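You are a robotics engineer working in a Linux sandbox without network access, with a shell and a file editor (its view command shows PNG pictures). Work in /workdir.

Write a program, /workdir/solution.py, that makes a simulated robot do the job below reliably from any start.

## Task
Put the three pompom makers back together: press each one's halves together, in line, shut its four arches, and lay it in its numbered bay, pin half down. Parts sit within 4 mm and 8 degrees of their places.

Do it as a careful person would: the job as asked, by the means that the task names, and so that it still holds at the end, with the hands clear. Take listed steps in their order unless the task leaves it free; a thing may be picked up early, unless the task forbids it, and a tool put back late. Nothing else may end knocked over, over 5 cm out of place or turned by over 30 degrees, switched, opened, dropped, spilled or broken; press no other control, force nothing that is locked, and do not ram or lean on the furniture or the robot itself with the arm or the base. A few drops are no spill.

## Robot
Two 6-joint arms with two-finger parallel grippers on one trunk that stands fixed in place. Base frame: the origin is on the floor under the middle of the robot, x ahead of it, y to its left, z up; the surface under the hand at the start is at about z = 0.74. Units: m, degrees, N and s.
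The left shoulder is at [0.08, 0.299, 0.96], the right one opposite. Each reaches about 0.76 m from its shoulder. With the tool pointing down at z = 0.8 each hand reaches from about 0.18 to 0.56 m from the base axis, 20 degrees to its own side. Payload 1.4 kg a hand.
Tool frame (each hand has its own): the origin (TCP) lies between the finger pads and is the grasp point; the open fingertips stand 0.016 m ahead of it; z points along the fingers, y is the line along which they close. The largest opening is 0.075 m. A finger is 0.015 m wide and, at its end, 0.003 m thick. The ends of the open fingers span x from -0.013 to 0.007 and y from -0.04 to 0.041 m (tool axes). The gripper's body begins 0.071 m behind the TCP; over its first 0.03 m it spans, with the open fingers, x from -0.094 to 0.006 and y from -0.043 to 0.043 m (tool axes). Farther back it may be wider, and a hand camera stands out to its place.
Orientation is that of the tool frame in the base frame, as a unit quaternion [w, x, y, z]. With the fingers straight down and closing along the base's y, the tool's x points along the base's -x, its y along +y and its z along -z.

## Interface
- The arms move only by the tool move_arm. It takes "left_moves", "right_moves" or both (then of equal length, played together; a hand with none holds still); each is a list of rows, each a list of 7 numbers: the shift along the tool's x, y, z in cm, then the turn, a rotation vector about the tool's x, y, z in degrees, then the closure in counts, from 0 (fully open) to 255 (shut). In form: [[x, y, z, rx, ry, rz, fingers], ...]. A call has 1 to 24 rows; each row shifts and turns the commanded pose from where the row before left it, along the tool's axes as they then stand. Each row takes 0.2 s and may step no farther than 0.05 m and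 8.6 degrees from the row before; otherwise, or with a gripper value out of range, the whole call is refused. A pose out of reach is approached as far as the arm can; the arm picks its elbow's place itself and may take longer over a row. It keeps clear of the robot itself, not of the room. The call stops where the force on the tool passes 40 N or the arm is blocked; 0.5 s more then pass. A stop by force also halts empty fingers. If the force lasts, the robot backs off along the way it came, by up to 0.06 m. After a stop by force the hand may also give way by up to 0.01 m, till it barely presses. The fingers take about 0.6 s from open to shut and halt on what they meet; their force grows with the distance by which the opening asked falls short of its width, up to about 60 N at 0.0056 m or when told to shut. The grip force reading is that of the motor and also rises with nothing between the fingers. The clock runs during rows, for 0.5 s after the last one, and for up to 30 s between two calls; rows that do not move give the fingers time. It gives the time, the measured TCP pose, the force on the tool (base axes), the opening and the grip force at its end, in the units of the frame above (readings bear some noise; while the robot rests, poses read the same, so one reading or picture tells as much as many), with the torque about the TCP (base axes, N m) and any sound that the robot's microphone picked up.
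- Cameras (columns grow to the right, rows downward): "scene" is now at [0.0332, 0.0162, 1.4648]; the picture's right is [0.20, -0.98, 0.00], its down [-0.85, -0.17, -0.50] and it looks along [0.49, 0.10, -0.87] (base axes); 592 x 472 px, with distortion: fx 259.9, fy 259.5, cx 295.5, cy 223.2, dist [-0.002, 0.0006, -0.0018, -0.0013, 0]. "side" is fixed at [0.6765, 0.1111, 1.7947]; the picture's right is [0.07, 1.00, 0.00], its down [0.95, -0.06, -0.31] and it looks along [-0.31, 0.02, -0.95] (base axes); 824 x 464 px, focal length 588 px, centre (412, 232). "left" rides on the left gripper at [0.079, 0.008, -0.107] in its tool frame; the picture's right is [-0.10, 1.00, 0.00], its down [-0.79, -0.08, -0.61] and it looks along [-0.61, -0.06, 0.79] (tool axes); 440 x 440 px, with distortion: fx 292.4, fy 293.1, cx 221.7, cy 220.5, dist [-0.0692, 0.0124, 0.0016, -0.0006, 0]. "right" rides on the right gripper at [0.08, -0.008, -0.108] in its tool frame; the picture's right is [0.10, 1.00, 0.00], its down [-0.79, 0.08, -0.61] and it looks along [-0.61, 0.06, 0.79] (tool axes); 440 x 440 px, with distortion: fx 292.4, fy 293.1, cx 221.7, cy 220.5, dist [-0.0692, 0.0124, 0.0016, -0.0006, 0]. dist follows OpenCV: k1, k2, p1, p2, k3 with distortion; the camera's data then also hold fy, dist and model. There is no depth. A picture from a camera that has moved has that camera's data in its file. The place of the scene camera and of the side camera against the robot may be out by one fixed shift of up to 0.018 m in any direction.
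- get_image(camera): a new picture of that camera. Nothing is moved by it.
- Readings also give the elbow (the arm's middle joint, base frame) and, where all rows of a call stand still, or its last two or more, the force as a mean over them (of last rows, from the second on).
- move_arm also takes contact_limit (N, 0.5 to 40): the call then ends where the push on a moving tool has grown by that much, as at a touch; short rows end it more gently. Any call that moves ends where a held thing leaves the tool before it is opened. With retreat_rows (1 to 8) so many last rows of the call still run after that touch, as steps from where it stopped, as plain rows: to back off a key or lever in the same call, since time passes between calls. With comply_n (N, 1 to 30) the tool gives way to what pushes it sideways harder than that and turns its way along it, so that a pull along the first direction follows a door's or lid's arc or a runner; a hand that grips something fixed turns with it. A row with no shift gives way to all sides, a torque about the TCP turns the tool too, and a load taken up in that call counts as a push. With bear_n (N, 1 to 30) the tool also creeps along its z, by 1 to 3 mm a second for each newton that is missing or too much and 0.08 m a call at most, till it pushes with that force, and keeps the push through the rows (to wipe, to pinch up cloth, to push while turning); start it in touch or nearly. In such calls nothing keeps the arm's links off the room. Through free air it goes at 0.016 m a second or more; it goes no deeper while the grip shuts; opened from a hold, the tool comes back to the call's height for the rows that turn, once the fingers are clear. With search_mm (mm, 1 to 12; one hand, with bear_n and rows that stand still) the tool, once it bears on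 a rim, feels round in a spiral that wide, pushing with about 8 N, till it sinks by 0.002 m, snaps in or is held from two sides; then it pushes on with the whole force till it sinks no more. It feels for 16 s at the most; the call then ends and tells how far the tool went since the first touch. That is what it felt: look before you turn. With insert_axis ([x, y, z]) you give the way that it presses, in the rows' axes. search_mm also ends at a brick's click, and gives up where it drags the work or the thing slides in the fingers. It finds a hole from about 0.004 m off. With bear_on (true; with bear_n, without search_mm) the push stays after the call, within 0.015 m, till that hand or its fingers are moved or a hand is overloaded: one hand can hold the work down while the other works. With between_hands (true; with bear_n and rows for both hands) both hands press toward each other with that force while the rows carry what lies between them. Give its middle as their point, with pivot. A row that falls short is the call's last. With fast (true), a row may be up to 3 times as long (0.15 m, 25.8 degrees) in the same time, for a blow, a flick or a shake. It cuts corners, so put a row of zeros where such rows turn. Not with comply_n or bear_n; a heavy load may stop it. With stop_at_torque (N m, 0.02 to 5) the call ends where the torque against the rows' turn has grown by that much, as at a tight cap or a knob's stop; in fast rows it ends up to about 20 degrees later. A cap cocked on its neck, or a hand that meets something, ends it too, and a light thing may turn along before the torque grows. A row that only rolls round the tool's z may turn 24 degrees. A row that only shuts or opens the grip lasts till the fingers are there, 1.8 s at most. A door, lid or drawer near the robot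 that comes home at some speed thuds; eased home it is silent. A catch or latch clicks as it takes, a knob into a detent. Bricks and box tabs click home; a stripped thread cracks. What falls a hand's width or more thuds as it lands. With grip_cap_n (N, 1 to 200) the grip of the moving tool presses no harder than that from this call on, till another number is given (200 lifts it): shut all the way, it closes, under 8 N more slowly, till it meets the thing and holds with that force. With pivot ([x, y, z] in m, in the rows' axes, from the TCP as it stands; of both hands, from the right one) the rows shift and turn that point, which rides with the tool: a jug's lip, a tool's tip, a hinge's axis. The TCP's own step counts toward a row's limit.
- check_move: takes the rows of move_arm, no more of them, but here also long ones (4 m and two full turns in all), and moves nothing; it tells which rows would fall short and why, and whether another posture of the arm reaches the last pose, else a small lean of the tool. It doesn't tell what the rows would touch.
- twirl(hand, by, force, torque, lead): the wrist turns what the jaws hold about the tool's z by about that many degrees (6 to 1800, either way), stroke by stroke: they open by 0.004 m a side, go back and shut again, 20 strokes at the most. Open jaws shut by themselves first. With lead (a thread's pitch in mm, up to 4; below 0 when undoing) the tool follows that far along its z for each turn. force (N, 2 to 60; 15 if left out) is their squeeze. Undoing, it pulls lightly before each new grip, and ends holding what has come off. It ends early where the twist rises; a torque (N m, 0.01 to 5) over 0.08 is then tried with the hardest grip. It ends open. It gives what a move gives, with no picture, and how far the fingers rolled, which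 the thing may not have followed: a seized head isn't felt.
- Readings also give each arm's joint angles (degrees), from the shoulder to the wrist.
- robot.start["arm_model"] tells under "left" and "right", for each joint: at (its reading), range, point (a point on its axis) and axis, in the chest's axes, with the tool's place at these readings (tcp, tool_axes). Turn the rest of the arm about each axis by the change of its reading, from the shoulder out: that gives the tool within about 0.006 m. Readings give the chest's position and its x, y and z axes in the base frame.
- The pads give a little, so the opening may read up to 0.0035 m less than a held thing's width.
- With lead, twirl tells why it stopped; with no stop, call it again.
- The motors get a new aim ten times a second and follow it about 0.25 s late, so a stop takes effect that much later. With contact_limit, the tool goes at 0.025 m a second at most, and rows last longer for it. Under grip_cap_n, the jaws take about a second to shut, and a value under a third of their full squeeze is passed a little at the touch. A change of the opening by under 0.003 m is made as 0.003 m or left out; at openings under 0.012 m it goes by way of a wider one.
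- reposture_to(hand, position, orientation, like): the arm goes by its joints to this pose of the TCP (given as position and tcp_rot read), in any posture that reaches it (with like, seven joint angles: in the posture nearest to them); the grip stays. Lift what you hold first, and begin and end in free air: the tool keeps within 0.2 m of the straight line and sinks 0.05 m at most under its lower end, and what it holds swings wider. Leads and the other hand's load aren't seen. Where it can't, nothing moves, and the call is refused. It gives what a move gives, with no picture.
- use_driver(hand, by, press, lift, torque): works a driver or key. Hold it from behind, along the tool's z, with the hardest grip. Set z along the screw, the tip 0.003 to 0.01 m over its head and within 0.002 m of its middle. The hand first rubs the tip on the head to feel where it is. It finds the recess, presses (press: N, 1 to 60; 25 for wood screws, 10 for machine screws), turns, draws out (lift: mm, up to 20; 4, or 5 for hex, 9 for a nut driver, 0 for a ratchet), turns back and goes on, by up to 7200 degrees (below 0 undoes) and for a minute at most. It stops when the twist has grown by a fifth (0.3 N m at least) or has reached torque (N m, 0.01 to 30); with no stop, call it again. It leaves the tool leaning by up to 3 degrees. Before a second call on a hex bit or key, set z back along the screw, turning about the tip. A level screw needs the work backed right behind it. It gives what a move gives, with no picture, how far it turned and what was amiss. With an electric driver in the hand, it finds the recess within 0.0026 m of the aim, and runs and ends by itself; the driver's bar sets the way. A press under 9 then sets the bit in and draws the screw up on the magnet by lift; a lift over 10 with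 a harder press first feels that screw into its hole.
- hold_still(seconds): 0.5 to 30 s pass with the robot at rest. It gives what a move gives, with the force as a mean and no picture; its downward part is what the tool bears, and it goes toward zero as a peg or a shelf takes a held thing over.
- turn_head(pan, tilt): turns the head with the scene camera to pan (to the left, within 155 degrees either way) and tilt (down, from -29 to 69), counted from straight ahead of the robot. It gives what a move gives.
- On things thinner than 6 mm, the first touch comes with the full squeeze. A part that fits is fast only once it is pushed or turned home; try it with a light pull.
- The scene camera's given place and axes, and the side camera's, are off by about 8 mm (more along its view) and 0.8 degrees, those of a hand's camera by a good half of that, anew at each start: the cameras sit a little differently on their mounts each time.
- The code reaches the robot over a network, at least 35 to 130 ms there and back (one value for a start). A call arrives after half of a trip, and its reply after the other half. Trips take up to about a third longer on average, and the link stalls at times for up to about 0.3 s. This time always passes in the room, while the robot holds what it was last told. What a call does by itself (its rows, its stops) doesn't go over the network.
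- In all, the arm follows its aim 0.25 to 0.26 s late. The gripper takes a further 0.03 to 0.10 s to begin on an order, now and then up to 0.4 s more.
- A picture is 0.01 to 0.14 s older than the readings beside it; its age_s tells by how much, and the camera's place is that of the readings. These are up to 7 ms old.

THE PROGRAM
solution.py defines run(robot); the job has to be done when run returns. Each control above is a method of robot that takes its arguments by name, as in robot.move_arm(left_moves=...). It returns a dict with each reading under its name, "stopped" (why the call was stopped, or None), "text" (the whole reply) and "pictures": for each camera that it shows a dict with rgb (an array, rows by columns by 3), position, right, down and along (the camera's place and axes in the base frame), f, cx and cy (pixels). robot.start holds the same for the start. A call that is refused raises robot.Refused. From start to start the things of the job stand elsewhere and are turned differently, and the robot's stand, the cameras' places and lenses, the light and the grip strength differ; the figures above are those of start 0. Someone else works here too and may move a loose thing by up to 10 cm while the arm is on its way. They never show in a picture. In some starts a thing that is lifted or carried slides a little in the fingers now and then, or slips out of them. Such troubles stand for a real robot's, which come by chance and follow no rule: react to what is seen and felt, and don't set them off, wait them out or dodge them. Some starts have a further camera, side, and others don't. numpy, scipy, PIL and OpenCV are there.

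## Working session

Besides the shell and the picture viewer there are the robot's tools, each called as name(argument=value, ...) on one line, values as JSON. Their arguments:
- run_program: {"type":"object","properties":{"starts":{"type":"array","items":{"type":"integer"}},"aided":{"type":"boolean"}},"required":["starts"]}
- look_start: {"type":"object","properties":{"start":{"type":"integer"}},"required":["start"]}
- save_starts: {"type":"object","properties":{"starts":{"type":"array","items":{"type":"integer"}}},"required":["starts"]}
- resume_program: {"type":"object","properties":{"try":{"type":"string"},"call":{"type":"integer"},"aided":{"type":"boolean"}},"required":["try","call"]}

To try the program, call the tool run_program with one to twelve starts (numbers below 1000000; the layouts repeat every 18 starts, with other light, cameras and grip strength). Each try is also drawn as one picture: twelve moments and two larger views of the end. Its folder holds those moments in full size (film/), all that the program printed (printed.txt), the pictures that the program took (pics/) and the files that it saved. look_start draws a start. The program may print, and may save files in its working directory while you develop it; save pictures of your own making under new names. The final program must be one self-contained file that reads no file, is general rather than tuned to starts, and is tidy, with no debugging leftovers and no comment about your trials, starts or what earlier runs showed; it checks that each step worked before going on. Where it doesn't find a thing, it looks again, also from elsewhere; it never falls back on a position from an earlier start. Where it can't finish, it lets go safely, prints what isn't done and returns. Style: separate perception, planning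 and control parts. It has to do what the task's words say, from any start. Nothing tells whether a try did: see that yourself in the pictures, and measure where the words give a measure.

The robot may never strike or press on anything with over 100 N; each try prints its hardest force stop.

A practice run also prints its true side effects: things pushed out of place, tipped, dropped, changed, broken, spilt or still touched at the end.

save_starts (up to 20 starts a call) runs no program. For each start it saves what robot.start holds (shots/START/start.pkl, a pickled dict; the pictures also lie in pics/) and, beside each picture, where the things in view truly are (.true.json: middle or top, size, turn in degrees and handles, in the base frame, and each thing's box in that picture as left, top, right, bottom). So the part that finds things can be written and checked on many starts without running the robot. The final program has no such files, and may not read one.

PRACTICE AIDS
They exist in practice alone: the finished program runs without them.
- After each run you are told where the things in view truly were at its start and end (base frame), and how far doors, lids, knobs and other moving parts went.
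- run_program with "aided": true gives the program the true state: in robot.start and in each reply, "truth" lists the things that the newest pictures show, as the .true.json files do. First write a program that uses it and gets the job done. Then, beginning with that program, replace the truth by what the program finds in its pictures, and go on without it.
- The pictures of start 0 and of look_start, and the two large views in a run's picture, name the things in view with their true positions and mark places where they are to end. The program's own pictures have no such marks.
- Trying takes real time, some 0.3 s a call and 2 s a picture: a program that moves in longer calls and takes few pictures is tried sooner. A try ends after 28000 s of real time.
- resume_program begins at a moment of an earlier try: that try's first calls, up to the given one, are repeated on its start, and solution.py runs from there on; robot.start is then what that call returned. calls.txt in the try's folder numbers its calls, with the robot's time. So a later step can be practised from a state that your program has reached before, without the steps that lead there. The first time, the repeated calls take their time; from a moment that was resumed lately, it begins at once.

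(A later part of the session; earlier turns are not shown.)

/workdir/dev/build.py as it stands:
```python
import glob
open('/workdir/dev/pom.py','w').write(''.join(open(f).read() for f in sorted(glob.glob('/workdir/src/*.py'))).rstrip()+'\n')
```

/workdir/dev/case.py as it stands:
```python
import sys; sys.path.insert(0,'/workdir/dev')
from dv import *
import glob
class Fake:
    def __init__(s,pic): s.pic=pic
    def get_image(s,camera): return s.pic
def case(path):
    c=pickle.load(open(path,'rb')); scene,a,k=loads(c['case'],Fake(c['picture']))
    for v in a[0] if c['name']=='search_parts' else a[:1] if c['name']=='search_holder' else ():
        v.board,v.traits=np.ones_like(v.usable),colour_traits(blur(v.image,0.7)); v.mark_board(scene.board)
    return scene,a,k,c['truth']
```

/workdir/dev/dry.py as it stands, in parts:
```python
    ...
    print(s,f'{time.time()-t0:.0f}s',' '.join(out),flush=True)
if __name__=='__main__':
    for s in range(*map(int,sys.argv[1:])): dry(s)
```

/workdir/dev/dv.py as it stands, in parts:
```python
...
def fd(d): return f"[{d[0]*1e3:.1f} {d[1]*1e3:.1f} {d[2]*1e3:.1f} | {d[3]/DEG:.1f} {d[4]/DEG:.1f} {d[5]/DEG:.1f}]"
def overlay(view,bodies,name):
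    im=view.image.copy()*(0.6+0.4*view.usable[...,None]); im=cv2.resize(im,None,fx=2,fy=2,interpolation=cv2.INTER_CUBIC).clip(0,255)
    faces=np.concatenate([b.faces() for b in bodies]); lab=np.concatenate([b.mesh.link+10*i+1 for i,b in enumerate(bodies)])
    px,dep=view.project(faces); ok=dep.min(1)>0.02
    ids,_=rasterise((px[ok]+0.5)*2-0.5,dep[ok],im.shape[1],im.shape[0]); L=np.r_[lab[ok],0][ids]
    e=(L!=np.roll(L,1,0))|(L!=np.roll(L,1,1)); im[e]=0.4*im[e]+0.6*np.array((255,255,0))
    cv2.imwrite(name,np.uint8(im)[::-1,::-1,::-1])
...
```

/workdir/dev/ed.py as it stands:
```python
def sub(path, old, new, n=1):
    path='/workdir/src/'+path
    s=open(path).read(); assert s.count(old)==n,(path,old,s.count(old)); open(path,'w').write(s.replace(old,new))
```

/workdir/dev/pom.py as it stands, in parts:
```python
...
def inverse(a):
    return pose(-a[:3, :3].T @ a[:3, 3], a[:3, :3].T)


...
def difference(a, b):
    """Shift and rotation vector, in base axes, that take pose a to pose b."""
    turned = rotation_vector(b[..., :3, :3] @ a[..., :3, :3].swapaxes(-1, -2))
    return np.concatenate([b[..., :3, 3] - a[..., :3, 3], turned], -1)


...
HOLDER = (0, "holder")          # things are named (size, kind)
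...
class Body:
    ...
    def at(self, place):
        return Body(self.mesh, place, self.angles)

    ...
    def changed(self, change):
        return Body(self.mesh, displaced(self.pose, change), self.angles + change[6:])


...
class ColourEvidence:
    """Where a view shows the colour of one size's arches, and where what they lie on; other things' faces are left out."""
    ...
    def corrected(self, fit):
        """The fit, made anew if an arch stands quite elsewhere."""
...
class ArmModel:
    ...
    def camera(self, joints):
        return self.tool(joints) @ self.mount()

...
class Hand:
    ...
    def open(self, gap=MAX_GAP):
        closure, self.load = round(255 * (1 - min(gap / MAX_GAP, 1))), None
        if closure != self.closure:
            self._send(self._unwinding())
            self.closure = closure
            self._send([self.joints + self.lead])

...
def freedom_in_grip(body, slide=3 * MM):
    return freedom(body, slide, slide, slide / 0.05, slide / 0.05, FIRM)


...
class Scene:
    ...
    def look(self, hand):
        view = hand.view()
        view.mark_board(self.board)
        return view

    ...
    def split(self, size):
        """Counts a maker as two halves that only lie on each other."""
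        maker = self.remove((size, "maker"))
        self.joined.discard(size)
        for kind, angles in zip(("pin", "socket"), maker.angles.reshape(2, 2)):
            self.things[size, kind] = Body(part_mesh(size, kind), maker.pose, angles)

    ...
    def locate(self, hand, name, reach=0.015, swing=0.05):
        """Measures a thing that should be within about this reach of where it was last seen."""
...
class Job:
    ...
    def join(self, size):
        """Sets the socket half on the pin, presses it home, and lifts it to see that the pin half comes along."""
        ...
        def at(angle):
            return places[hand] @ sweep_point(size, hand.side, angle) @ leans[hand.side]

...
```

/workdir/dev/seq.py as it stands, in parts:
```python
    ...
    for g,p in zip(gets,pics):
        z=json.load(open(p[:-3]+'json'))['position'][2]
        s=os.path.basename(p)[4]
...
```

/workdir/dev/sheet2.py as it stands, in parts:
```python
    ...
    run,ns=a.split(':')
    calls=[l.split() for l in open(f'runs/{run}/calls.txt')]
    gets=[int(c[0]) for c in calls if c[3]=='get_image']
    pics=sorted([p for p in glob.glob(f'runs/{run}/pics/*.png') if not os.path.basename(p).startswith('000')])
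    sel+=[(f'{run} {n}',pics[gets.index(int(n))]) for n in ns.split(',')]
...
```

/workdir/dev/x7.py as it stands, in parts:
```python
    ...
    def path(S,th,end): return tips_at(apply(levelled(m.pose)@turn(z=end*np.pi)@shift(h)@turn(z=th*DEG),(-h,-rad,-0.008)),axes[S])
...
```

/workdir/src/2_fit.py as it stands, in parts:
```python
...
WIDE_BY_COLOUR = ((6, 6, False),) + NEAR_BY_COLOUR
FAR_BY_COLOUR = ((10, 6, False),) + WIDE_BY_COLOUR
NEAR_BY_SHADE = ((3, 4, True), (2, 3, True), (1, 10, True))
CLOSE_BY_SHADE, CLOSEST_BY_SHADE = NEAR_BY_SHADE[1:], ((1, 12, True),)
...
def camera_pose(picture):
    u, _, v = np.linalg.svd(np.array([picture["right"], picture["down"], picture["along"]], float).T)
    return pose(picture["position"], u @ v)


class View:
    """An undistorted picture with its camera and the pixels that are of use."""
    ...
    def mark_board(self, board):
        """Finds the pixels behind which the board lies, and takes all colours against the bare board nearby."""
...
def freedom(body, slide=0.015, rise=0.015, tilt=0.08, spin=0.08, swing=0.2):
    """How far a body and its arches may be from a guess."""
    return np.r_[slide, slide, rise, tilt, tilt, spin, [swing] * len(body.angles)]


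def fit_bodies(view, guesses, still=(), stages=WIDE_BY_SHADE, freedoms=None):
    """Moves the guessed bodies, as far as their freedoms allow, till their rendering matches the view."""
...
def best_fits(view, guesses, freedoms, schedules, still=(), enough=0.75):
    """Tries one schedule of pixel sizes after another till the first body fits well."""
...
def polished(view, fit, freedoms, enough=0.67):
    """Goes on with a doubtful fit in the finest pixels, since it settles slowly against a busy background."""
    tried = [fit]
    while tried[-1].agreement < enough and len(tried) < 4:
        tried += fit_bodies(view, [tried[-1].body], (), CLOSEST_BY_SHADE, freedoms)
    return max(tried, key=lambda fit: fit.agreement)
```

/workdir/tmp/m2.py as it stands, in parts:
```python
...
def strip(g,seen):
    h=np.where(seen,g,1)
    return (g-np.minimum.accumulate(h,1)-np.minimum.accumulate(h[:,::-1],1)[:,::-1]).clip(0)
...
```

View /workdir/tmp/sheet.png

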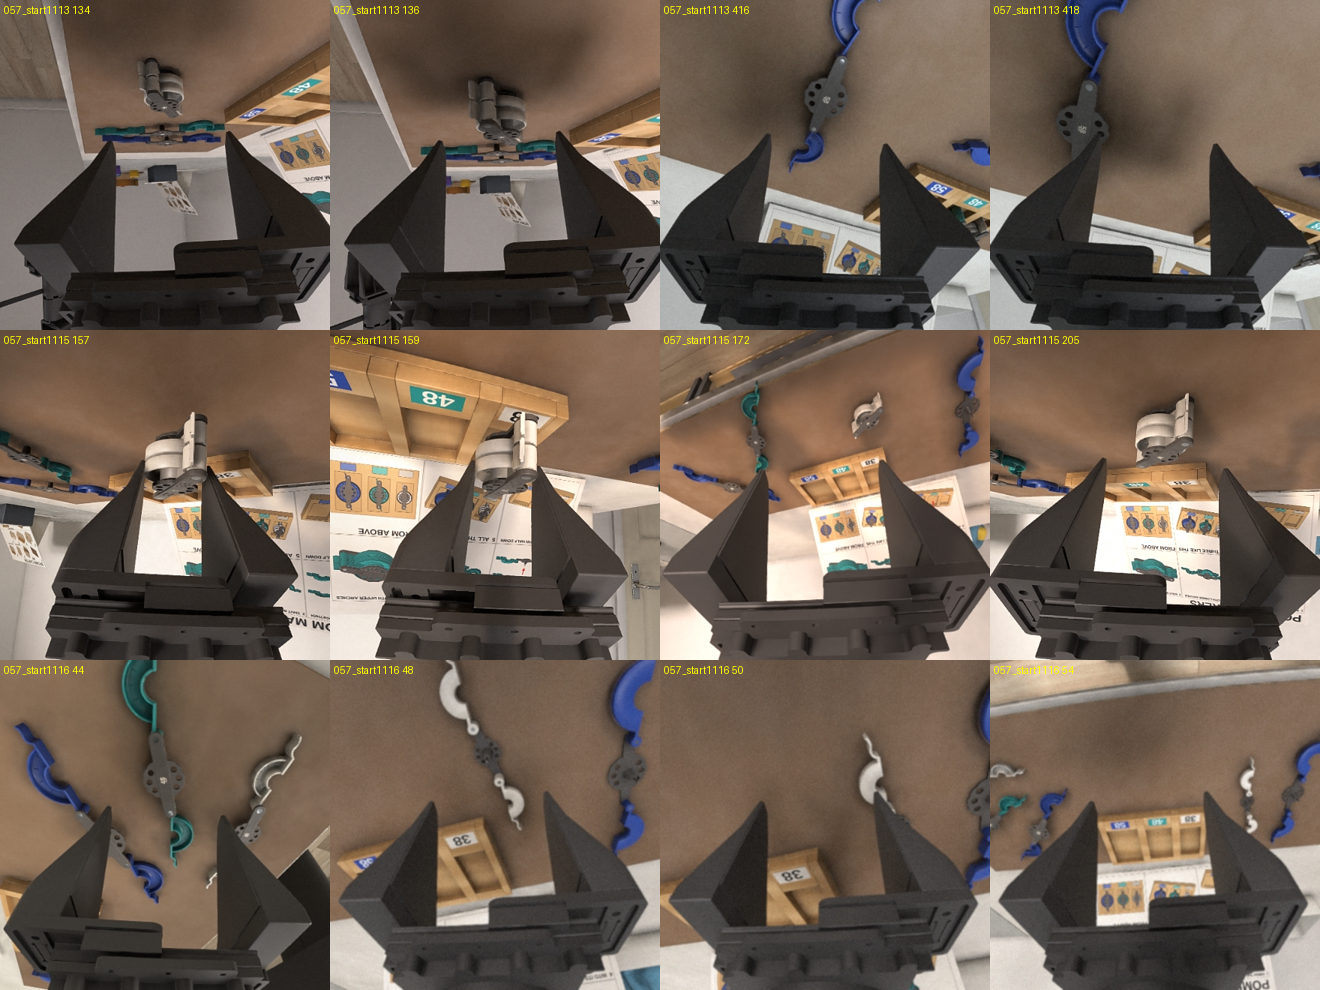

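```bash
cd /workdir; sed -n 1884,1920p dev/pom.py | cut -c1-150; grep -h " locate . H" runs/0[3-5]*/log.txt | python -c "
import sys,re,numpy as np
r=[]
for l in sys.stdin:
    m=re.search(r's\) (.*) ->',l)
    ag=[float(x) for x in re.findall(r'(?:^|; )(-?\d\.\d\d)',m[1])]
    if ag: r.append((max(ag),'FAILED' in l))
r.sort(); print(len(r),r[:15])"; grep -n "locate . H" runs/056_start1097/log.txt | cut -c1-300;  grep -n "locate l m38" runs/058_start1113/log.txt | cut -c1-300; grep -h " locate . m38" runs/0[3-5]*/log.txt | python -c "
import sys,re,numpy as np
r=[]
for l in sys.stdin:
    m=re.search(r's\) (.*) ->',l)
    ag=[float(x) for x in re.findall(r'(?:^|; )(-?\d\.\d\d)',m[1])]
    if ag: r.append((max(ag),'FAILED' in l))
r.sort(); print(len(r),r[:15])"
```

```text
        """Counts a maker as two halves that only lie on each other."""
        maker = self.remove((size, "maker"))
        self.joined.discard(size)
        for kind, angles in zip(("pin", "socket"), maker.angles.reshape(2, 2)):
            self.things[size, kind] = Body(part_mesh(size, kind), maker.pose, angles)

    def _look_at(self, hand, name):
        """A view and the bodies that have to be fitted to see this thing, itself first; others in the holder are left out."""
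        view, names = self.look(hand), [name] + company(self.things, name) * (name != HOLDER)
        for other in set(company(self.things, HOLDER)) - set(names) if HOLDER in names else ():
            in_front = view.silhouette(hand.carried.faces(), 9) if hand.load else 0
            view.usable *= 1 - view.silhouette(self.things[other].faces(), 13) * (1 - in_front)
        return view, {name: self.things[name] for name in names}

    def locate(self, hand, name, reach=0.015, swing=0.05):
        """Measures a thing that should be within about this reach of where it was last seen."""
        view, group = self._look_at(hand, name)
        guesses, freedoms = list(group.values()), [freedom(body, reach, reach / 3, 0.04, swing=swing) for body in group.values()]
        if hand.load:
            guesses.append(hand.carried)
            freedoms.append(freedom_in_grip(hand.carried))
        fits = best_fits(view, guesses, freedoms, [WIDE_BY_COLOUR, NEAR_BY_SHADE] + [FAR_BY_COLOUR] * (len(group) == 1))
        if len(fits) == 1 and name != HOLDER:
            others = np.concatenate([body.faces() for other, body in self.things.items() if other != name])
            fits = [ColourEvidence(view, name[0], others).corrected(fits[0])]
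        change = fits[0].body.change_from(guesses[0])
        if not convincing(fits[0], name) or np.linalg.norm(change[:2]) > 0.025 or abs(change[5]) > 20 * DEG:
            self.calibration.forget(name)
            raise Setback(f"the {title(name)} is not where it was")
        if hand.load and convincing(fits[-1], hand.load.name):
            hand.load.body = fits[-1].body.at(inverse(hand.pose) @ fits[-1].body.pose)
        self.note(*reversed([Sighting(other, view, fit) for other, fit in zip(group, fits)]))
        return self.things[name]

    def see_load(self, hand):
        """Measures how the part sits in the fingers."""
        view, freedoms = self.look(hand), [freedom_in_grip(hand.carried, 5 * MM)]
143 [(0.81, False), (0.82, False), (0.82, False), (0.82, False), (0.82, False), (0.82, False), (0.83, False), (0.83, False), (0.83, False), (0.83, False), (0.83, False), (0.83, False), (0.84, False), (0.84, False), (0.84, False)]
66:#176 t=339  locate r H (2.7s) 0.84[4.0 3.7 -0.7 | 0.2 -0.0 0.6] 0.81[-0.6 -0.2 0.1 | 0.3 0.2 0.5] -> (630.5,-131.8,-0.4 yaw -0.0 tilt 0.2) [] lm5 chi 0.5/0.5 err [ 0.48  1.19 -0.37] -0 tt0
127:#340 t=650  locate r H (1.9s) 0.88[-0.1 -0.6 -0.7 | -0.2 0.2 0.1] 0.84[-0.3 0.1 -0.1 | 0.1 0.3 0.3] -> (629.1,-131.1,0.2 yaw 0.0 tilt 0.3) [] lm11 chi 0.7/0.2 err [-0.95  1.9   0.17] 0 tt0
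184:#494 t=951  locate r H (2.0s) 0.91[-0.6 -2.6 -0.3 | -0.4 -0.0 -0.4] 0.84[-0.1 0.0 -0.1 | -0.1 0.2 0.2] -> (628.3,-132.2,0.7 yaw -0.1 tilt 0.2) [] lm17 chi 0.8/0.7 err [-1.73  0.83  0.72] -0 tt0
44:#92 t=181  locate l m38 (1.2s) 0.84[-2.8 -0.8 -0.3 | 0.7 -1.1 -0.1] -> (436.9,-68.5,16.7 yaw -54.3 tilt 0.7) [166. 171. 172. 167.] lm2 chi 1.2/0.4 err [-9.08 -1.83  0.72] -0 tt0
54:#134 t=268  locate l m38 (1.0s) 0.75[0.7 -0.3 0.6 | 1.2 -1.8 -0.7] -> (436.7,-66.7,16.5 yaw -54.3 tilt 0.9) [ 0. -1. -0.  0.] lm1 chi 0.7/0.0 err [-10.63  -0.74   0.49] 1 tt0
55:#136 t=270  locate l m38 (1.4s) 0.35[-5.3 24.3 19.3 | 2.4 -2.0 -9.7] ; 0.76[0.6 0.7 0.5 | 0.7 0.3 -0.4] -> (437.2,-66.1,16.8 yaw -54.7 tilt 1.1) [-0. -1.  0. -0.] lm2 chi 1.2/0.2 err [-10.16  -0.14   0.79] 0 tt0
72:#197 t=404  locate l m38 (1.9s) 0.76[1.3 -0.7 1.0 | 0.0 0.6 0.6] 0.84[-1.0 -2.8 2.6 | -0.0 -0.2 -0.3] -> (631.9,39.1,24.9 yaw 0.7 tilt 0.7) [-1. -1.  0.  0.] -- err [-9.05 -1.24  0.93] 1 tt0
485 [(0.03, True), (0.56, True), (0.67, False), (0.68, False), (0.68, False), (0.69, False), (0.69, False), (0.69, False), (0.69, False), (0.7, False), (0.7, False), (0.7, False), (0.71, False), (0.71, False), (0.71, False)]
```

```bash
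cd /workdir; cat > dev/t35.py <<'E'
from case import *
from PIL import Image
import json
def pic_of(run,n):
    calls=[l.split() for l in open(f'runs/{run}/calls.txt')]
    gets=[int(c[0]) for c in calls if c[3]=='get_image']
    pics=sorted([p for p in glob.glob(f'runs/{run}/pics/*.png') if not os.path.basename(p).startswith('000')])
    p=pics[gets.index(n)]; d=json.load(open(p[:-3]+'json')); d['rgb']=np.array(Image.open(p).convert('RGB')); return d
if __name__=='__main__':
  rng=np.random.default_rng(0)
  scene,(hand,name,*_),k,tr=case('runs/058_start1113/c136_locate.pkl')
  d=pic_of('057_start1113',136); old=hand.robot.pic['pictures']['left']; print(d['position'],old['position'],d['along'],old['along'])
  old['rgb']=d['rgb']
  view=scene.look(hand); b=scene.things[name]
  f,=fit_bodies(view,[b],(),NEAR_BY_SHADE); f=polished(view,f,[freedom(b)]); b=f.body; print(f.agreement,fd(difference(scene.things[name].pose,b.pose)))
  for t in range(12):
    g=b.changed(np.r_[rng.normal(0,1e-3,3),rng.normal(0,0.017,3),np.zeros(4)]*(t>0))
    fr=[freedom(g,0.015,0.005,0.04,swing=0.05)]
    out=[]
    for s in (WIDE_BY_COLOUR,NEAR_BY_SHADE,FAR_BY_COLOUR,CLOSE_BY_SHADE):
        f,=fit_bodies(view,[g],(),s,fr); p=polished(view,f,fr); out.append(f'{f.agreement:.2f}>{p.agreement:.2f}{fd(difference(b.pose,p.body.pose))}')
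    print(*out)
E
python dev/t35.py
```

```text
[0.3934, 0.0854, 0.823] [0.44 0.09 0.84] [0.2652, -0.9586, -0.1036] [ 0.03 -0.98 -0.19]
0.646669864654541 [2.8 -4.0 -3.7 | 11.9 0.8 -11.4]
0.65>0.69[-1.1 3.8 5.7 | -7.0 2.4 -2.0] 0.64>0.64[-0.2 -0.4 -0.2 | 0.0 -0.0 -0.5] 0.67>0.67[-1.0 3.4 5.6 | -7.0 1.8 -1.5] 0.64>0.64[-0.2 -0.3 -0.1 | 0.0 0.0 -0.4]
0.67>0.67[-1.0 3.5 5.6 | -7.0 1.7 -1.3] 0.64>0.64[-0.2 -0.4 -0.2 | 0.0 -0.0 -0.5] 0.67>0.71[-1.0 3.9 5.8 | -7.1 2.0 -1.5] 0.64>0.64[-0.2 -0.2 -0.1 | 0.0 -0.1 -0.2]
0.66>0.71[-1.0 3.8 5.8 | -7.1 1.9 -1.5] 0.64>0.64[-0.2 -0.3 -0.1 | 0.0 -0.1 -0.5] 0.67>0.71[-1.0 3.9 5.8 | -7.1 2.1 -1.7] 0.64>0.64[-0.2 -0.3 -0.1 | -0.0 0.1 -0.5]
0.67>0.67[-0.8 3.5 5.7 | -7.0 1.3 -1.0] 0.64>0.64[-0.2 -0.3 -0.1 | 0.1 -0.1 -0.4] 0.66>0.69[-1.1 3.8 5.7 | -7.1 2.4 -2.1] 0.64>0.64[-0.2 -0.4 -0.2 | -0.0 -0.0 -0.5]
0.66>0.71[-1.0 3.9 5.8 | -7.1 1.9 -1.5] 0.64>0.64[-0.2 -0.3 -0.2 | 0.1 -0.2 -0.3] 0.66>0.71[-1.0 3.8 5.8 | -7.1 1.9 -1.5] 0.64>0.64[-0.1 -0.3 -0.1 | -0.0 -0.1 -0.2]
0.67>0.68[-1.1 3.8 5.7 | -7.0 2.4 -2.0] 0.64>0.64[-0.2 -0.3 -0.2 | -0.0 -0.1 -0.3] 0.67>0.70[-1.0 3.9 5.8 | -7.1 2.1 -1.8] 0.64>0.64[-0.2 -0.3 -0.1 | 0.0 0.1 -0.5]
0.68>0.68[-0.7 3.5 5.7 | -7.0 1.2 -0.9] 0.64>0.64[-0.2 -0.3 -0.2 | 0.1 -0.2 -0.3] 0.66>0.71[-1.0 3.8 5.8 | -7.1 1.9 -1.5] 0.64>0.64[-0.2 -0.3 -0.1 | 0.1 -0.1 -0.5]
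0.65>0.71[-1.0 3.9 5.8 | -7.1 2.0 -1.5] 0.64>0.64[-0.2 -0.3 -0.1 | -0.0 0.0 -0.3] 0.66>0.71[-1.0 3.9 5.8 | -7.1 2.0 -1.5] 0.64>0.64[-0.1 -0.3 -0.1 | -0.0 -0.0 -0.3]
0.67>0.67[-1.0 3.4 5.6 | -7.0 1.8 -1.4] 0.64>0.64[-0.2 -0.3 -0.1 | 0.0 0.0 -0.3] 0.65>0.71[-1.0 3.9 5.8 | -7.1 1.9 -1.4] 0.64>0.64[-0.1 -0.3 -0.1 | -0.0 -0.0 -0.2]
0.66>0.69[-1.1 3.8 5.7 | -7.1 2.4 -2.0] 0.64>0.64[-0.2 -0.3 -0.1 | 0.0 -0.1 -0.5] 0.65>0.69[-1.1 3.8 5.7 | -7.1 2.4 -2.0] 0.64>0.64[-0.3 -0.3 -0.1 | 0.1 -0.1 -0.5]
0.67>0.67[-1.0 3.4 5.6 | -7.0 1.9 -1.6] 0.64>0.64[-0.2 -0.2 -0.1 | 0.0 -0.0 -0.3] 0.67>0.67[-0.9 3.5 5.7 | -7.0 1.6 -1.3] 0.64>0.64[-0.3 -0.1 -0.0 | 0.0 -0.0 -0.5]
0.66>0.71[-1.0 3.9 5.8 | -7.1 2.0 -1.5] 0.64>0.64[-0.2 -0.3 -0.1 | 0.0 0.1 -0.4] 0.62>0.70[-1.1 3.8 5.7 | -7.1 2.3 -1.9] 0.64>0.64[-0.2 -0.2 -0.1 | -0.0 0.0 -0.3]
```

```bash
cd /workdir; cat > dev/t36.py <<'E'
from t35 import *
rng=np.random.default_rng(0)
scene,(hand,name,*_),k,tr=case('runs/056_start1097/c176_locate.pkl')
old=hand.robot.pic['pictures']['right']; print({k:v for k,v in old.items() if k!='rgb'})
for n in (157,159):
    d=pic_of('057_start1115',n); print({k:v for k,v in d.items() if k!='rgb'})
d=pic_of('057_start1115',159)
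v=View(d,camera_pose(d)); H=scene.things[HOLDER]; print(fmt(H.pose))
v.mark_board(scene.board)
v.usable[250:]=0; v.usable[105:230,185:285]=0
for t in range(6):
    g=H.changed(np.r_[rng.normal(0,5e-3,3),rng.normal(0,0.017,3)]*(t>0)); out=[]
    for s in (WIDE_BY_COLOUR,NEAR_BY_SHADE,FAR_BY_COLOUR):
        f,=fit_bodies(v,[g],(),s,[freedom(g,0.03,0.01,0.04)]); out.append(f'{f.agreement:.2f}{fd(difference(H.pose,f.body.pose))}')
    print(*out)
overlay(v,[H],'tmp/a.jpg')
E
python dev/t36.py
```

```text
{'position': array([ 0.45, -0.12,  0.86]), 'right': array([-0.31,  0.95, -0.04]), 'down': array([0.23, 0.11, 0.97]), 'along': array([ 0.92,  0.3 , -0.25]), 'f': 292.4, 'cx': 221.7, 'cy': 220.5, 'fy': 293.1, 'dist': array([-0.07,  0.01,  0.  , -0.  ,  0.  ]), 'model': 'radial', 'age_s': 0.02}
{'position': [0.3467, 0.0291, 0.8493], 'right': [0.5702, 0.8178, -0.0784], 'down': [0.2469, -0.0796, 0.9658], 'along': [0.7835, -0.5701, -0.2473], 'f': 292.4, 'cx': 221.7, 'cy': 220.5, 'fy': 293.1, 'dist': [-0.0692, 0.0124, 0.0016, -0.0006, 0], 'model': 'radial', 'age_s': 0.026}
{'position': [0.4335, -0.1184, 0.8608], 'right': [-0.3011, 0.953, -0.0364], 'down': [0.2203, 0.1066, 0.9696], 'along': [0.9278, 0.2838, -0.242], 'f': 292.4, 'cx': 221.7, 'cy': 220.5, 'fy': 293.1, 'dist': [-0.0692, 0.0124, 0.0016, -0.0006, 0], 'model': 'radial', 'age_s': 0.047}
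(626.9,-134.9,0.2 yaw -0.6 tilt 0.1)
0.59[-0.5 2.3 -2.6 | -0.6 -5.3 0.1] 0.59[-0.7 2.1 -2.6 | -0.8 -5.2 -0.1] 0.83[-2.1 2.7 -10.1 | -0.0 2.3 0.5]
0.59[-0.5 2.3 -2.6 | -0.6 -5.3 0.1] 0.59[-0.7 2.1 -2.6 | -0.8 -5.2 -0.1] 0.83[-2.1 2.7 -10.1 | -0.0 2.3 0.5]
0.83[-2.1 2.7 -10.1 | -0.0 2.3 0.5] 0.83[-2.1 2.7 -10.1 | -0.1 2.4 0.5] 0.83[-2.1 2.7 -10.1 | -0.0 2.3 0.5]
0.59[-0.5 2.3 -2.6 | -0.6 -5.3 0.1] 0.59[-0.7 2.1 -2.6 | -0.8 -5.2 -0.0] 0.83[-2.1 2.7 -10.1 | -0.0 2.3 0.5]
0.59[-0.5 2.3 -2.6 | -0.6 -5.3 0.1] 0.59[-0.7 2.1 -2.6 | -0.8 -5.2 -0.1] 0.83[-2.1 2.7 -10.1 | -0.0 2.3 0.5]
0.83[-2.1 2.7 -10.1 | -0.0 2.3 0.5] 0.59[-0.7 2.1 -2.6 | -0.8 -5.2 -0.1] 0.83[-2.1 2.7 -10.1 | -0.0 2.3 0.5]
```

```bash
cd /workdir; cat > dev/t36.py <<'E'
from t35 import *
rng=np.random.default_rng(0)
scene,(hand,name,*_),k,tr=case('runs/056_start1097/c176_locate.pkl')
old=hand.robot.pic['pictures']['right']
d=pic_of('057_start1115',159)
v=View(d,camera_pose(d)); H=scene.things[HOLDER]
v.mark_board(scene.board); v.usable[250:]=0; v.usable[105:230,185:285]=0
f,=fit_bodies(v,[H],(),FAR_BY_COLOUR,[freedom(H,0.03,0.01,0.04)]); rel=inverse(v.camera)@f.body.pose
old['rgb']=d['rgb']; view=scene.look(hand); H=H.at(view.camera@rel); print(fmt(H.pose))
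L=hand.carried
fs=best_fits(view,[H,L],[freedom(H,0.003,0.003,0.01,0.01),freedom_in_grip(L,0.01)],[NEAR_BY_SHADE,WIDE_BY_COLOUR]); print([f.agreement for f in fs],fd(difference(L.pose,fs[1].body.pose))); overlay(view,[f.body for f in fs],'tmp/a.jpg')
H,L=[f.body for f in fs]
def go(t):
    rng=np.random.default_rng(t)
    g=H.changed(np.r_[rng.normal(0,5e-3,3),rng.normal(0,0.01,3)]*(t>0)); out=[fd(difference(H.pose,g.pose))]
    for s in (WIDE_BY_COLOUR,NEAR_BY_SHADE,FAR_BY_COLOUR):
        f,l=fit_bodies(view,[g,L],(),s,[freedom(g,0.03,0.01,0.04),freedom_in_grip(L)]); out.append(f'{f.agreement:.2f}/{l.agreement:.2f}{fd(difference(H.pose,f.body.pose))}')
    return ' '.join(out)
from multiprocessing import Pool
with Pool(4) as P: print('\n'.join(P.map(go,range(12))))
E
python dev/t36.py
```

```text
(628.9,-125.5,-10.0 yaw 1.1 tilt 1.3)
[0.7521862983703613, 0.29320886731147766] [15.3 10.3 -13.0 | 15.1 5.2 8.0]
[0.0 0.0 0.0 | 0.0 0.0 0.0] 0.82/0.78[0.0 0.0 0.0 | 0.0 -0.0 0.0] 0.75/0.36[0.0 0.0 -0.0 | 0.0 -0.0 0.0] 0.82/0.78[0.0 0.0 0.0 | 0.0 -0.0 0.0]
[1.7 4.1 1.7 | -0.7 0.5 0.3] 0.82/0.78[0.0 0.0 0.0 | 0.0 -0.0 0.0] 0.75/0.35[0.0 0.0 -0.0 | 0.0 -0.0 0.0] 0.82/0.78[0.0 0.0 0.0 | 0.0 -0.0 0.0]
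[0.9 -2.6 -2.1 | -1.4 1.0 0.7] 0.82/0.78[0.0 0.0 0.0 | 0.0 -0.0 0.0] 0.75/0.35[0.0 0.0 -0.0 | 0.0 -0.0 0.0] 0.82/0.78[0.0 0.0 0.0 | 0.0 -0.0 0.0]
[10.2 -12.8 2.1 | -0.3 -0.3 -0.1] 0.82/0.78[0.0 0.0 0.0 | 0.0 -0.0 0.0] 0.75/0.27[-0.0 0.0 0.0 | -0.0 0.0 0.0] 0.82/0.78[0.0 0.0 0.0 | 0.0 -0.0 0.0]
[-3.3 -0.9 8.3 | 0.4 -0.9 -0.0] 0.82/0.78[0.0 0.0 0.0 | 0.0 -0.0 0.0] 0.75/0.31[0.0 0.0 -0.0 | 0.0 -0.0 0.0] 0.82/0.78[0.0 0.0 0.0 | 0.0 -0.0 0.0]
[-4.0 -6.6 -1.2 | 0.2 0.7 0.1] 0.82/0.78[0.0 0.0 0.0 | 0.0 -0.0 0.0] 0.75/0.36[0.0 0.0 -0.0 | 0.0 -0.0 0.0] 0.82/0.78[0.0 0.0 0.0 | 0.0 -0.0 0.0]
[5.3 8.9 -12.8 | -0.1 0.6 0.8] 0.82/0.78[0.0 0.0 0.0 | 0.0 -0.0 0.0] 0.75/0.29[0.1 0.1 -0.1 | 0.1 -0.0 0.1] 0.82/0.78[0.0 0.0 0.0 | 0.0 -0.0 0.0]
[0.0 1.5 -1.4 | -0.5 -0.3 -0.6] 0.82/0.78[0.0 0.0 0.0 | 0.0 -0.0 0.0] 0.75/0.36[0.0 0.0 -0.0 | 0.0 -0.0 0.0] 0.82/0.78[0.0 0.0 0.0 | 0.0 -0.0 0.0]
[-8.7 -6.7 -6.8 | -0.2 -1.3 -0.1] 0.23/0.25[-20.2 -1.4 -0.6 | -2.3 -3.9 1.6] 0.20/0.28[-3.2 -1.8 -6.8 | -0.6 -7.2 -0.6] 0.23/0.26[-19.5 -1.4 -1.0 | -2.2 -4.0 1.6]
[-4.0 1.2 -8.3 | 0.4 0.7 -0.3] 0.82/0.78[0.0 0.0 0.0 | 0.0 -0.0 0.0] 0.19/0.29[-6.0 -0.4 -5.7 | -2.0 -6.2 -1.9] 0.82/0.78[0.0 0.0 0.0 | 0.0 -0.0 0.0]
[-5.5 -3.6 -3.9 | 0.2 -0.1 0.1] 0.82/0.78[0.0 0.0 0.0 | 0.0 -0.0 0.0] 0.75/0.35[0.0 0.0 -0.0 | 0.0 -0.0 0.0] 0.82/0.78[0.0 0.0 0.0 | 0.0 -0.0 0.0]
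[0.2 6.8 6.1 | -0.3 -0.2 -0.3] 0.82/0.78[0.0 0.0 0.0 | 0.0 -0.0 0.0] 0.75/0.30[0.0 0.0 -0.0 | 0.0 -0.0 0.0] 0.82/0.78[0.0 0.0 0.0 | 0.0 -0.0 0.0]
```

```bash
cd /workdir; python - <<'E'
import sys; sys.path.insert(0,'dev')
from ed import sub
import glob
f=[p for p in glob.glob('src/*.py') if 'def see_load' in open(p).read()][0].split('/')[1]
sub(f,'''            fits = [ColourEvidence(view, name[0], others).corrected(fits[0])]
''','''            fits = [ColourEvidence(view, name[0], others).corrected(polished(view, fits[0], freedoms))]
''')
E
python dev/build.py; grep -n "    def corrected" -A16 dev/pom.py | cut -c1-150; cat > dev/t37.py <<'E'
from case import *
import re
rows=[]
for f in glob.glob('runs/0[3-5]*/log.txt'):
    for l in open(f):
        m=re.match(r'#(\d+) t=\d+  locate (\w) (\w+) (FAILED )?\([\d.]+s\) (.*) ->',l)
        if m:
            ag=[float(x) for x in re.findall(r'(?:^|; )(-?\d\.\d\d)',m[5])]
            if ag and (max(ag)<0.68 or m[4]): rows.append((max(ag),m[3],f.split('/')[1],int(m[1]),m[4],l.split('err')[-1].strip()))
def go(r):
    p=f'runs/{r[2]}/c{r[3]:03d}_locate.pkl'
    try: scene,a,k,tr=case(p)
    except Exception as e: return r,'no case'
    try:
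        before=scene.things[a[1]].pose; b=scene.locate(*a,**k); return r,'OK '+fd(difference(before,b.pose))
    except Exception as e: return r,repr(e)[:80]
from multiprocessing import Pool
with Pool(4) as P:
    for r in P.map(go,sorted(rows,key=lambda r:r[0])): print(*r)
E
python dev/t37.py
```

```text
928:    def corrected(self, fit):
929-        """The fit, made anew if an arch stands quite elsewhere."""
930-        angles = self.likeliest_angles(fit.body) if fit.agreement > 0.5 else fit.body.angles
931-        if np.abs(angles - fit.body.angles).max() < 12 * DEG:
932-            return fit
933-        guess = Body(fit.body.mesh, fit.body.pose, angles)
934-        anew, = best_fits(self.view, [guess], [freedom(guess, 6 * MM, 6 * MM, 0.04, swing=0.1)], (NEAR_BY_COLOUR, NEAR_BY_SHADE))
935-        return anew if anew.agreement > fit.agreement - 0.02 else fit
936-
937-
938-def convincing(fit, name, tracked=False):
939-    """Whether a fit can be trusted; less will do for a thing that was only just measured."""
940-    return fit.agreement > (0.4 if name == HOLDER else 0.5 if tracked else 0.62)
941-
942-
943-def sight(top, name, guess, holder=None, **limits):
944-    """A sighting of the named thing close to a guess, on the board or in a holder, or None; in doubt, a second view is asked."""
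(0.0, 's38', '041_start108', 136, 'FAILED ', '[126.95 659.24  -2.57] -2 tt0') Setback('the 38 mm socket half is not where it was')
(0.0, 's48', '042_start108', 93, 'FAILED ', '[-37.17 -86.     1.09] -0 tt0') Setback('the 48 mm socket half is not where it was')
(0.03, 'm38', '037_start158', 90, 'FAILED ', '[ 13.58  46.84 -59.15] -66 tt43') Setback('the 38 mm maker is not where it was')
(0.08, 's48', '054_start1103', 314, 'FAILED ', '[ 27.05 -39.1    0.44] 0 tt0') Setback('the 48 mm socket half is not where it was')
(0.12, 's38', '041_start108', 160, 'FAILED ', '[120.51 719.3   16.16] -7 tt0') Setback('the 38 mm socket half is not where it was')
(0.13, 'm48', '037_start158', 251, 'FAILED ', '[ 22.02 -21.31   7.12] 64 tt0') Setback('the 48 mm maker is not where it was')
(0.15, 's38', '054_start1104', 66, 'FAILED ', '[ 78.89 988.56  -0.11] 80 tt0') Setback('the 38 mm socket half is not where it was')
(0.16, 's58', '030_start149', 465, 'FAILED ', '[47.17  8.35  0.22] 0 tt0') Setback('the 58 mm socket half is not where it was')
(0.19, 'p38', '043_start144', 208, 'FAILED ', '[-56.39 -22.52  -1.34] -1 tt0') Setback('the 38 mm pin half is not where it was')
(0.22, 'p38', '056_start1103', 30, 'FAILED ', '[-74.07  26.82  -0.23] 1 tt0') Setback('the 38 mm pin half is not where it was')
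(0.28, 's58', '058_start1112', 414, 'FAILED ', '[-19.72 -73.39  -1.08] 2 tt0') Setback('the 58 mm socket half is not where it was')
(0.33, 's48', '056_start1085', 193, 'FAILED ', '[ 44.35 -14.56   0.39] 0 tt0') Setback('the 48 mm socket half is not where it was')
(0.56, 'm38', '054_start1103', 151, 'FAILED ', '[-20.87   1.37   0.18] -1 tt0') Setback('the 38 mm maker is not where it was')
(0.58, 'p38', '042_start174', 119, 'FAILED ', '[-7.8   0.71  2.76] 0 tt0') Setback('the 38 mm pin half is not where it was')
(0.62, 's38', '030_start146', 411, 'FAILED ', '[190.21 608.53   3.6 ] -38 tt5') Setback('the 38 mm socket half is not where it was')
(0.62, 'p38', '042_start174', 94, 'FAILED ', '[-7.89  2.08  2.07] 0 tt0') OK [-0.4 0.4 1.3 | -0.8 -0.7 0.2]
(0.65, 's38', '041_start108', 182, 'FAILED ', '[139.98 654.88   4.34] 1 tt0') Setback('the 38 mm socket half is not where it was')
(0.66, 's38', '030_start146', 432, 'FAILED ', '[189.44 610.27   4.7 ] -38 tt5') Setback('the 38 mm socket half is not where it was')
(0.67, 'm38', '035_start123', 117, None, '[-9.7  -0.97  1.51] 0 tt0') OK [-1.8 2.5 -0.4 | 0.0 -0.4 0.2]
```

```bash
cd /workdir; cp dev/pom.py solution.py; cp solution.py tmp/sol_059.py; rm -rf tmp/src_059; cp -r src tmp/src_059; diff tmp/sol_057.py solution.py; python -c "import ast;ast.parse(open('solution.py').read())"; grep -n "open(\|import " solution.py | grep -v "hand.open\|def open\|self.open"
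```

```text
693a694,701
> def polished(view, fit, freedoms, enough=0.67):
>     """Goes on with a doubtful fit in the finest pixels, since it settles slowly against a busy background."""
>     tried = [fit]
>     while tried[-1].agreement < enough and len(tried) < 4:
>         tried += fit_bodies(view, [tried[-1].body], (), CLOSEST_BY_SHADE, freedoms)
>     return max(tried, key=lambda fit: fit.agreement)
> 
> 
1900c1908
<             fits = [ColourEvidence(view, name[0], others).corrected(fits[0])]
---
>             fits = [ColourEvidence(view, name[0], others).corrected(polished(view, fits[0], freedoms))]
1913a1922
>         fit = polished(view, fit, freedoms)
7:from dataclasses import dataclass, replace
8:from functools import lru_cache
9:from itertools import islice, product
11:import cv2
12:import numpy as np
13:from scipy import sparse
14:from scipy.spatial import cKDTree
15:from scipy.spatial.transform import Rotation
```

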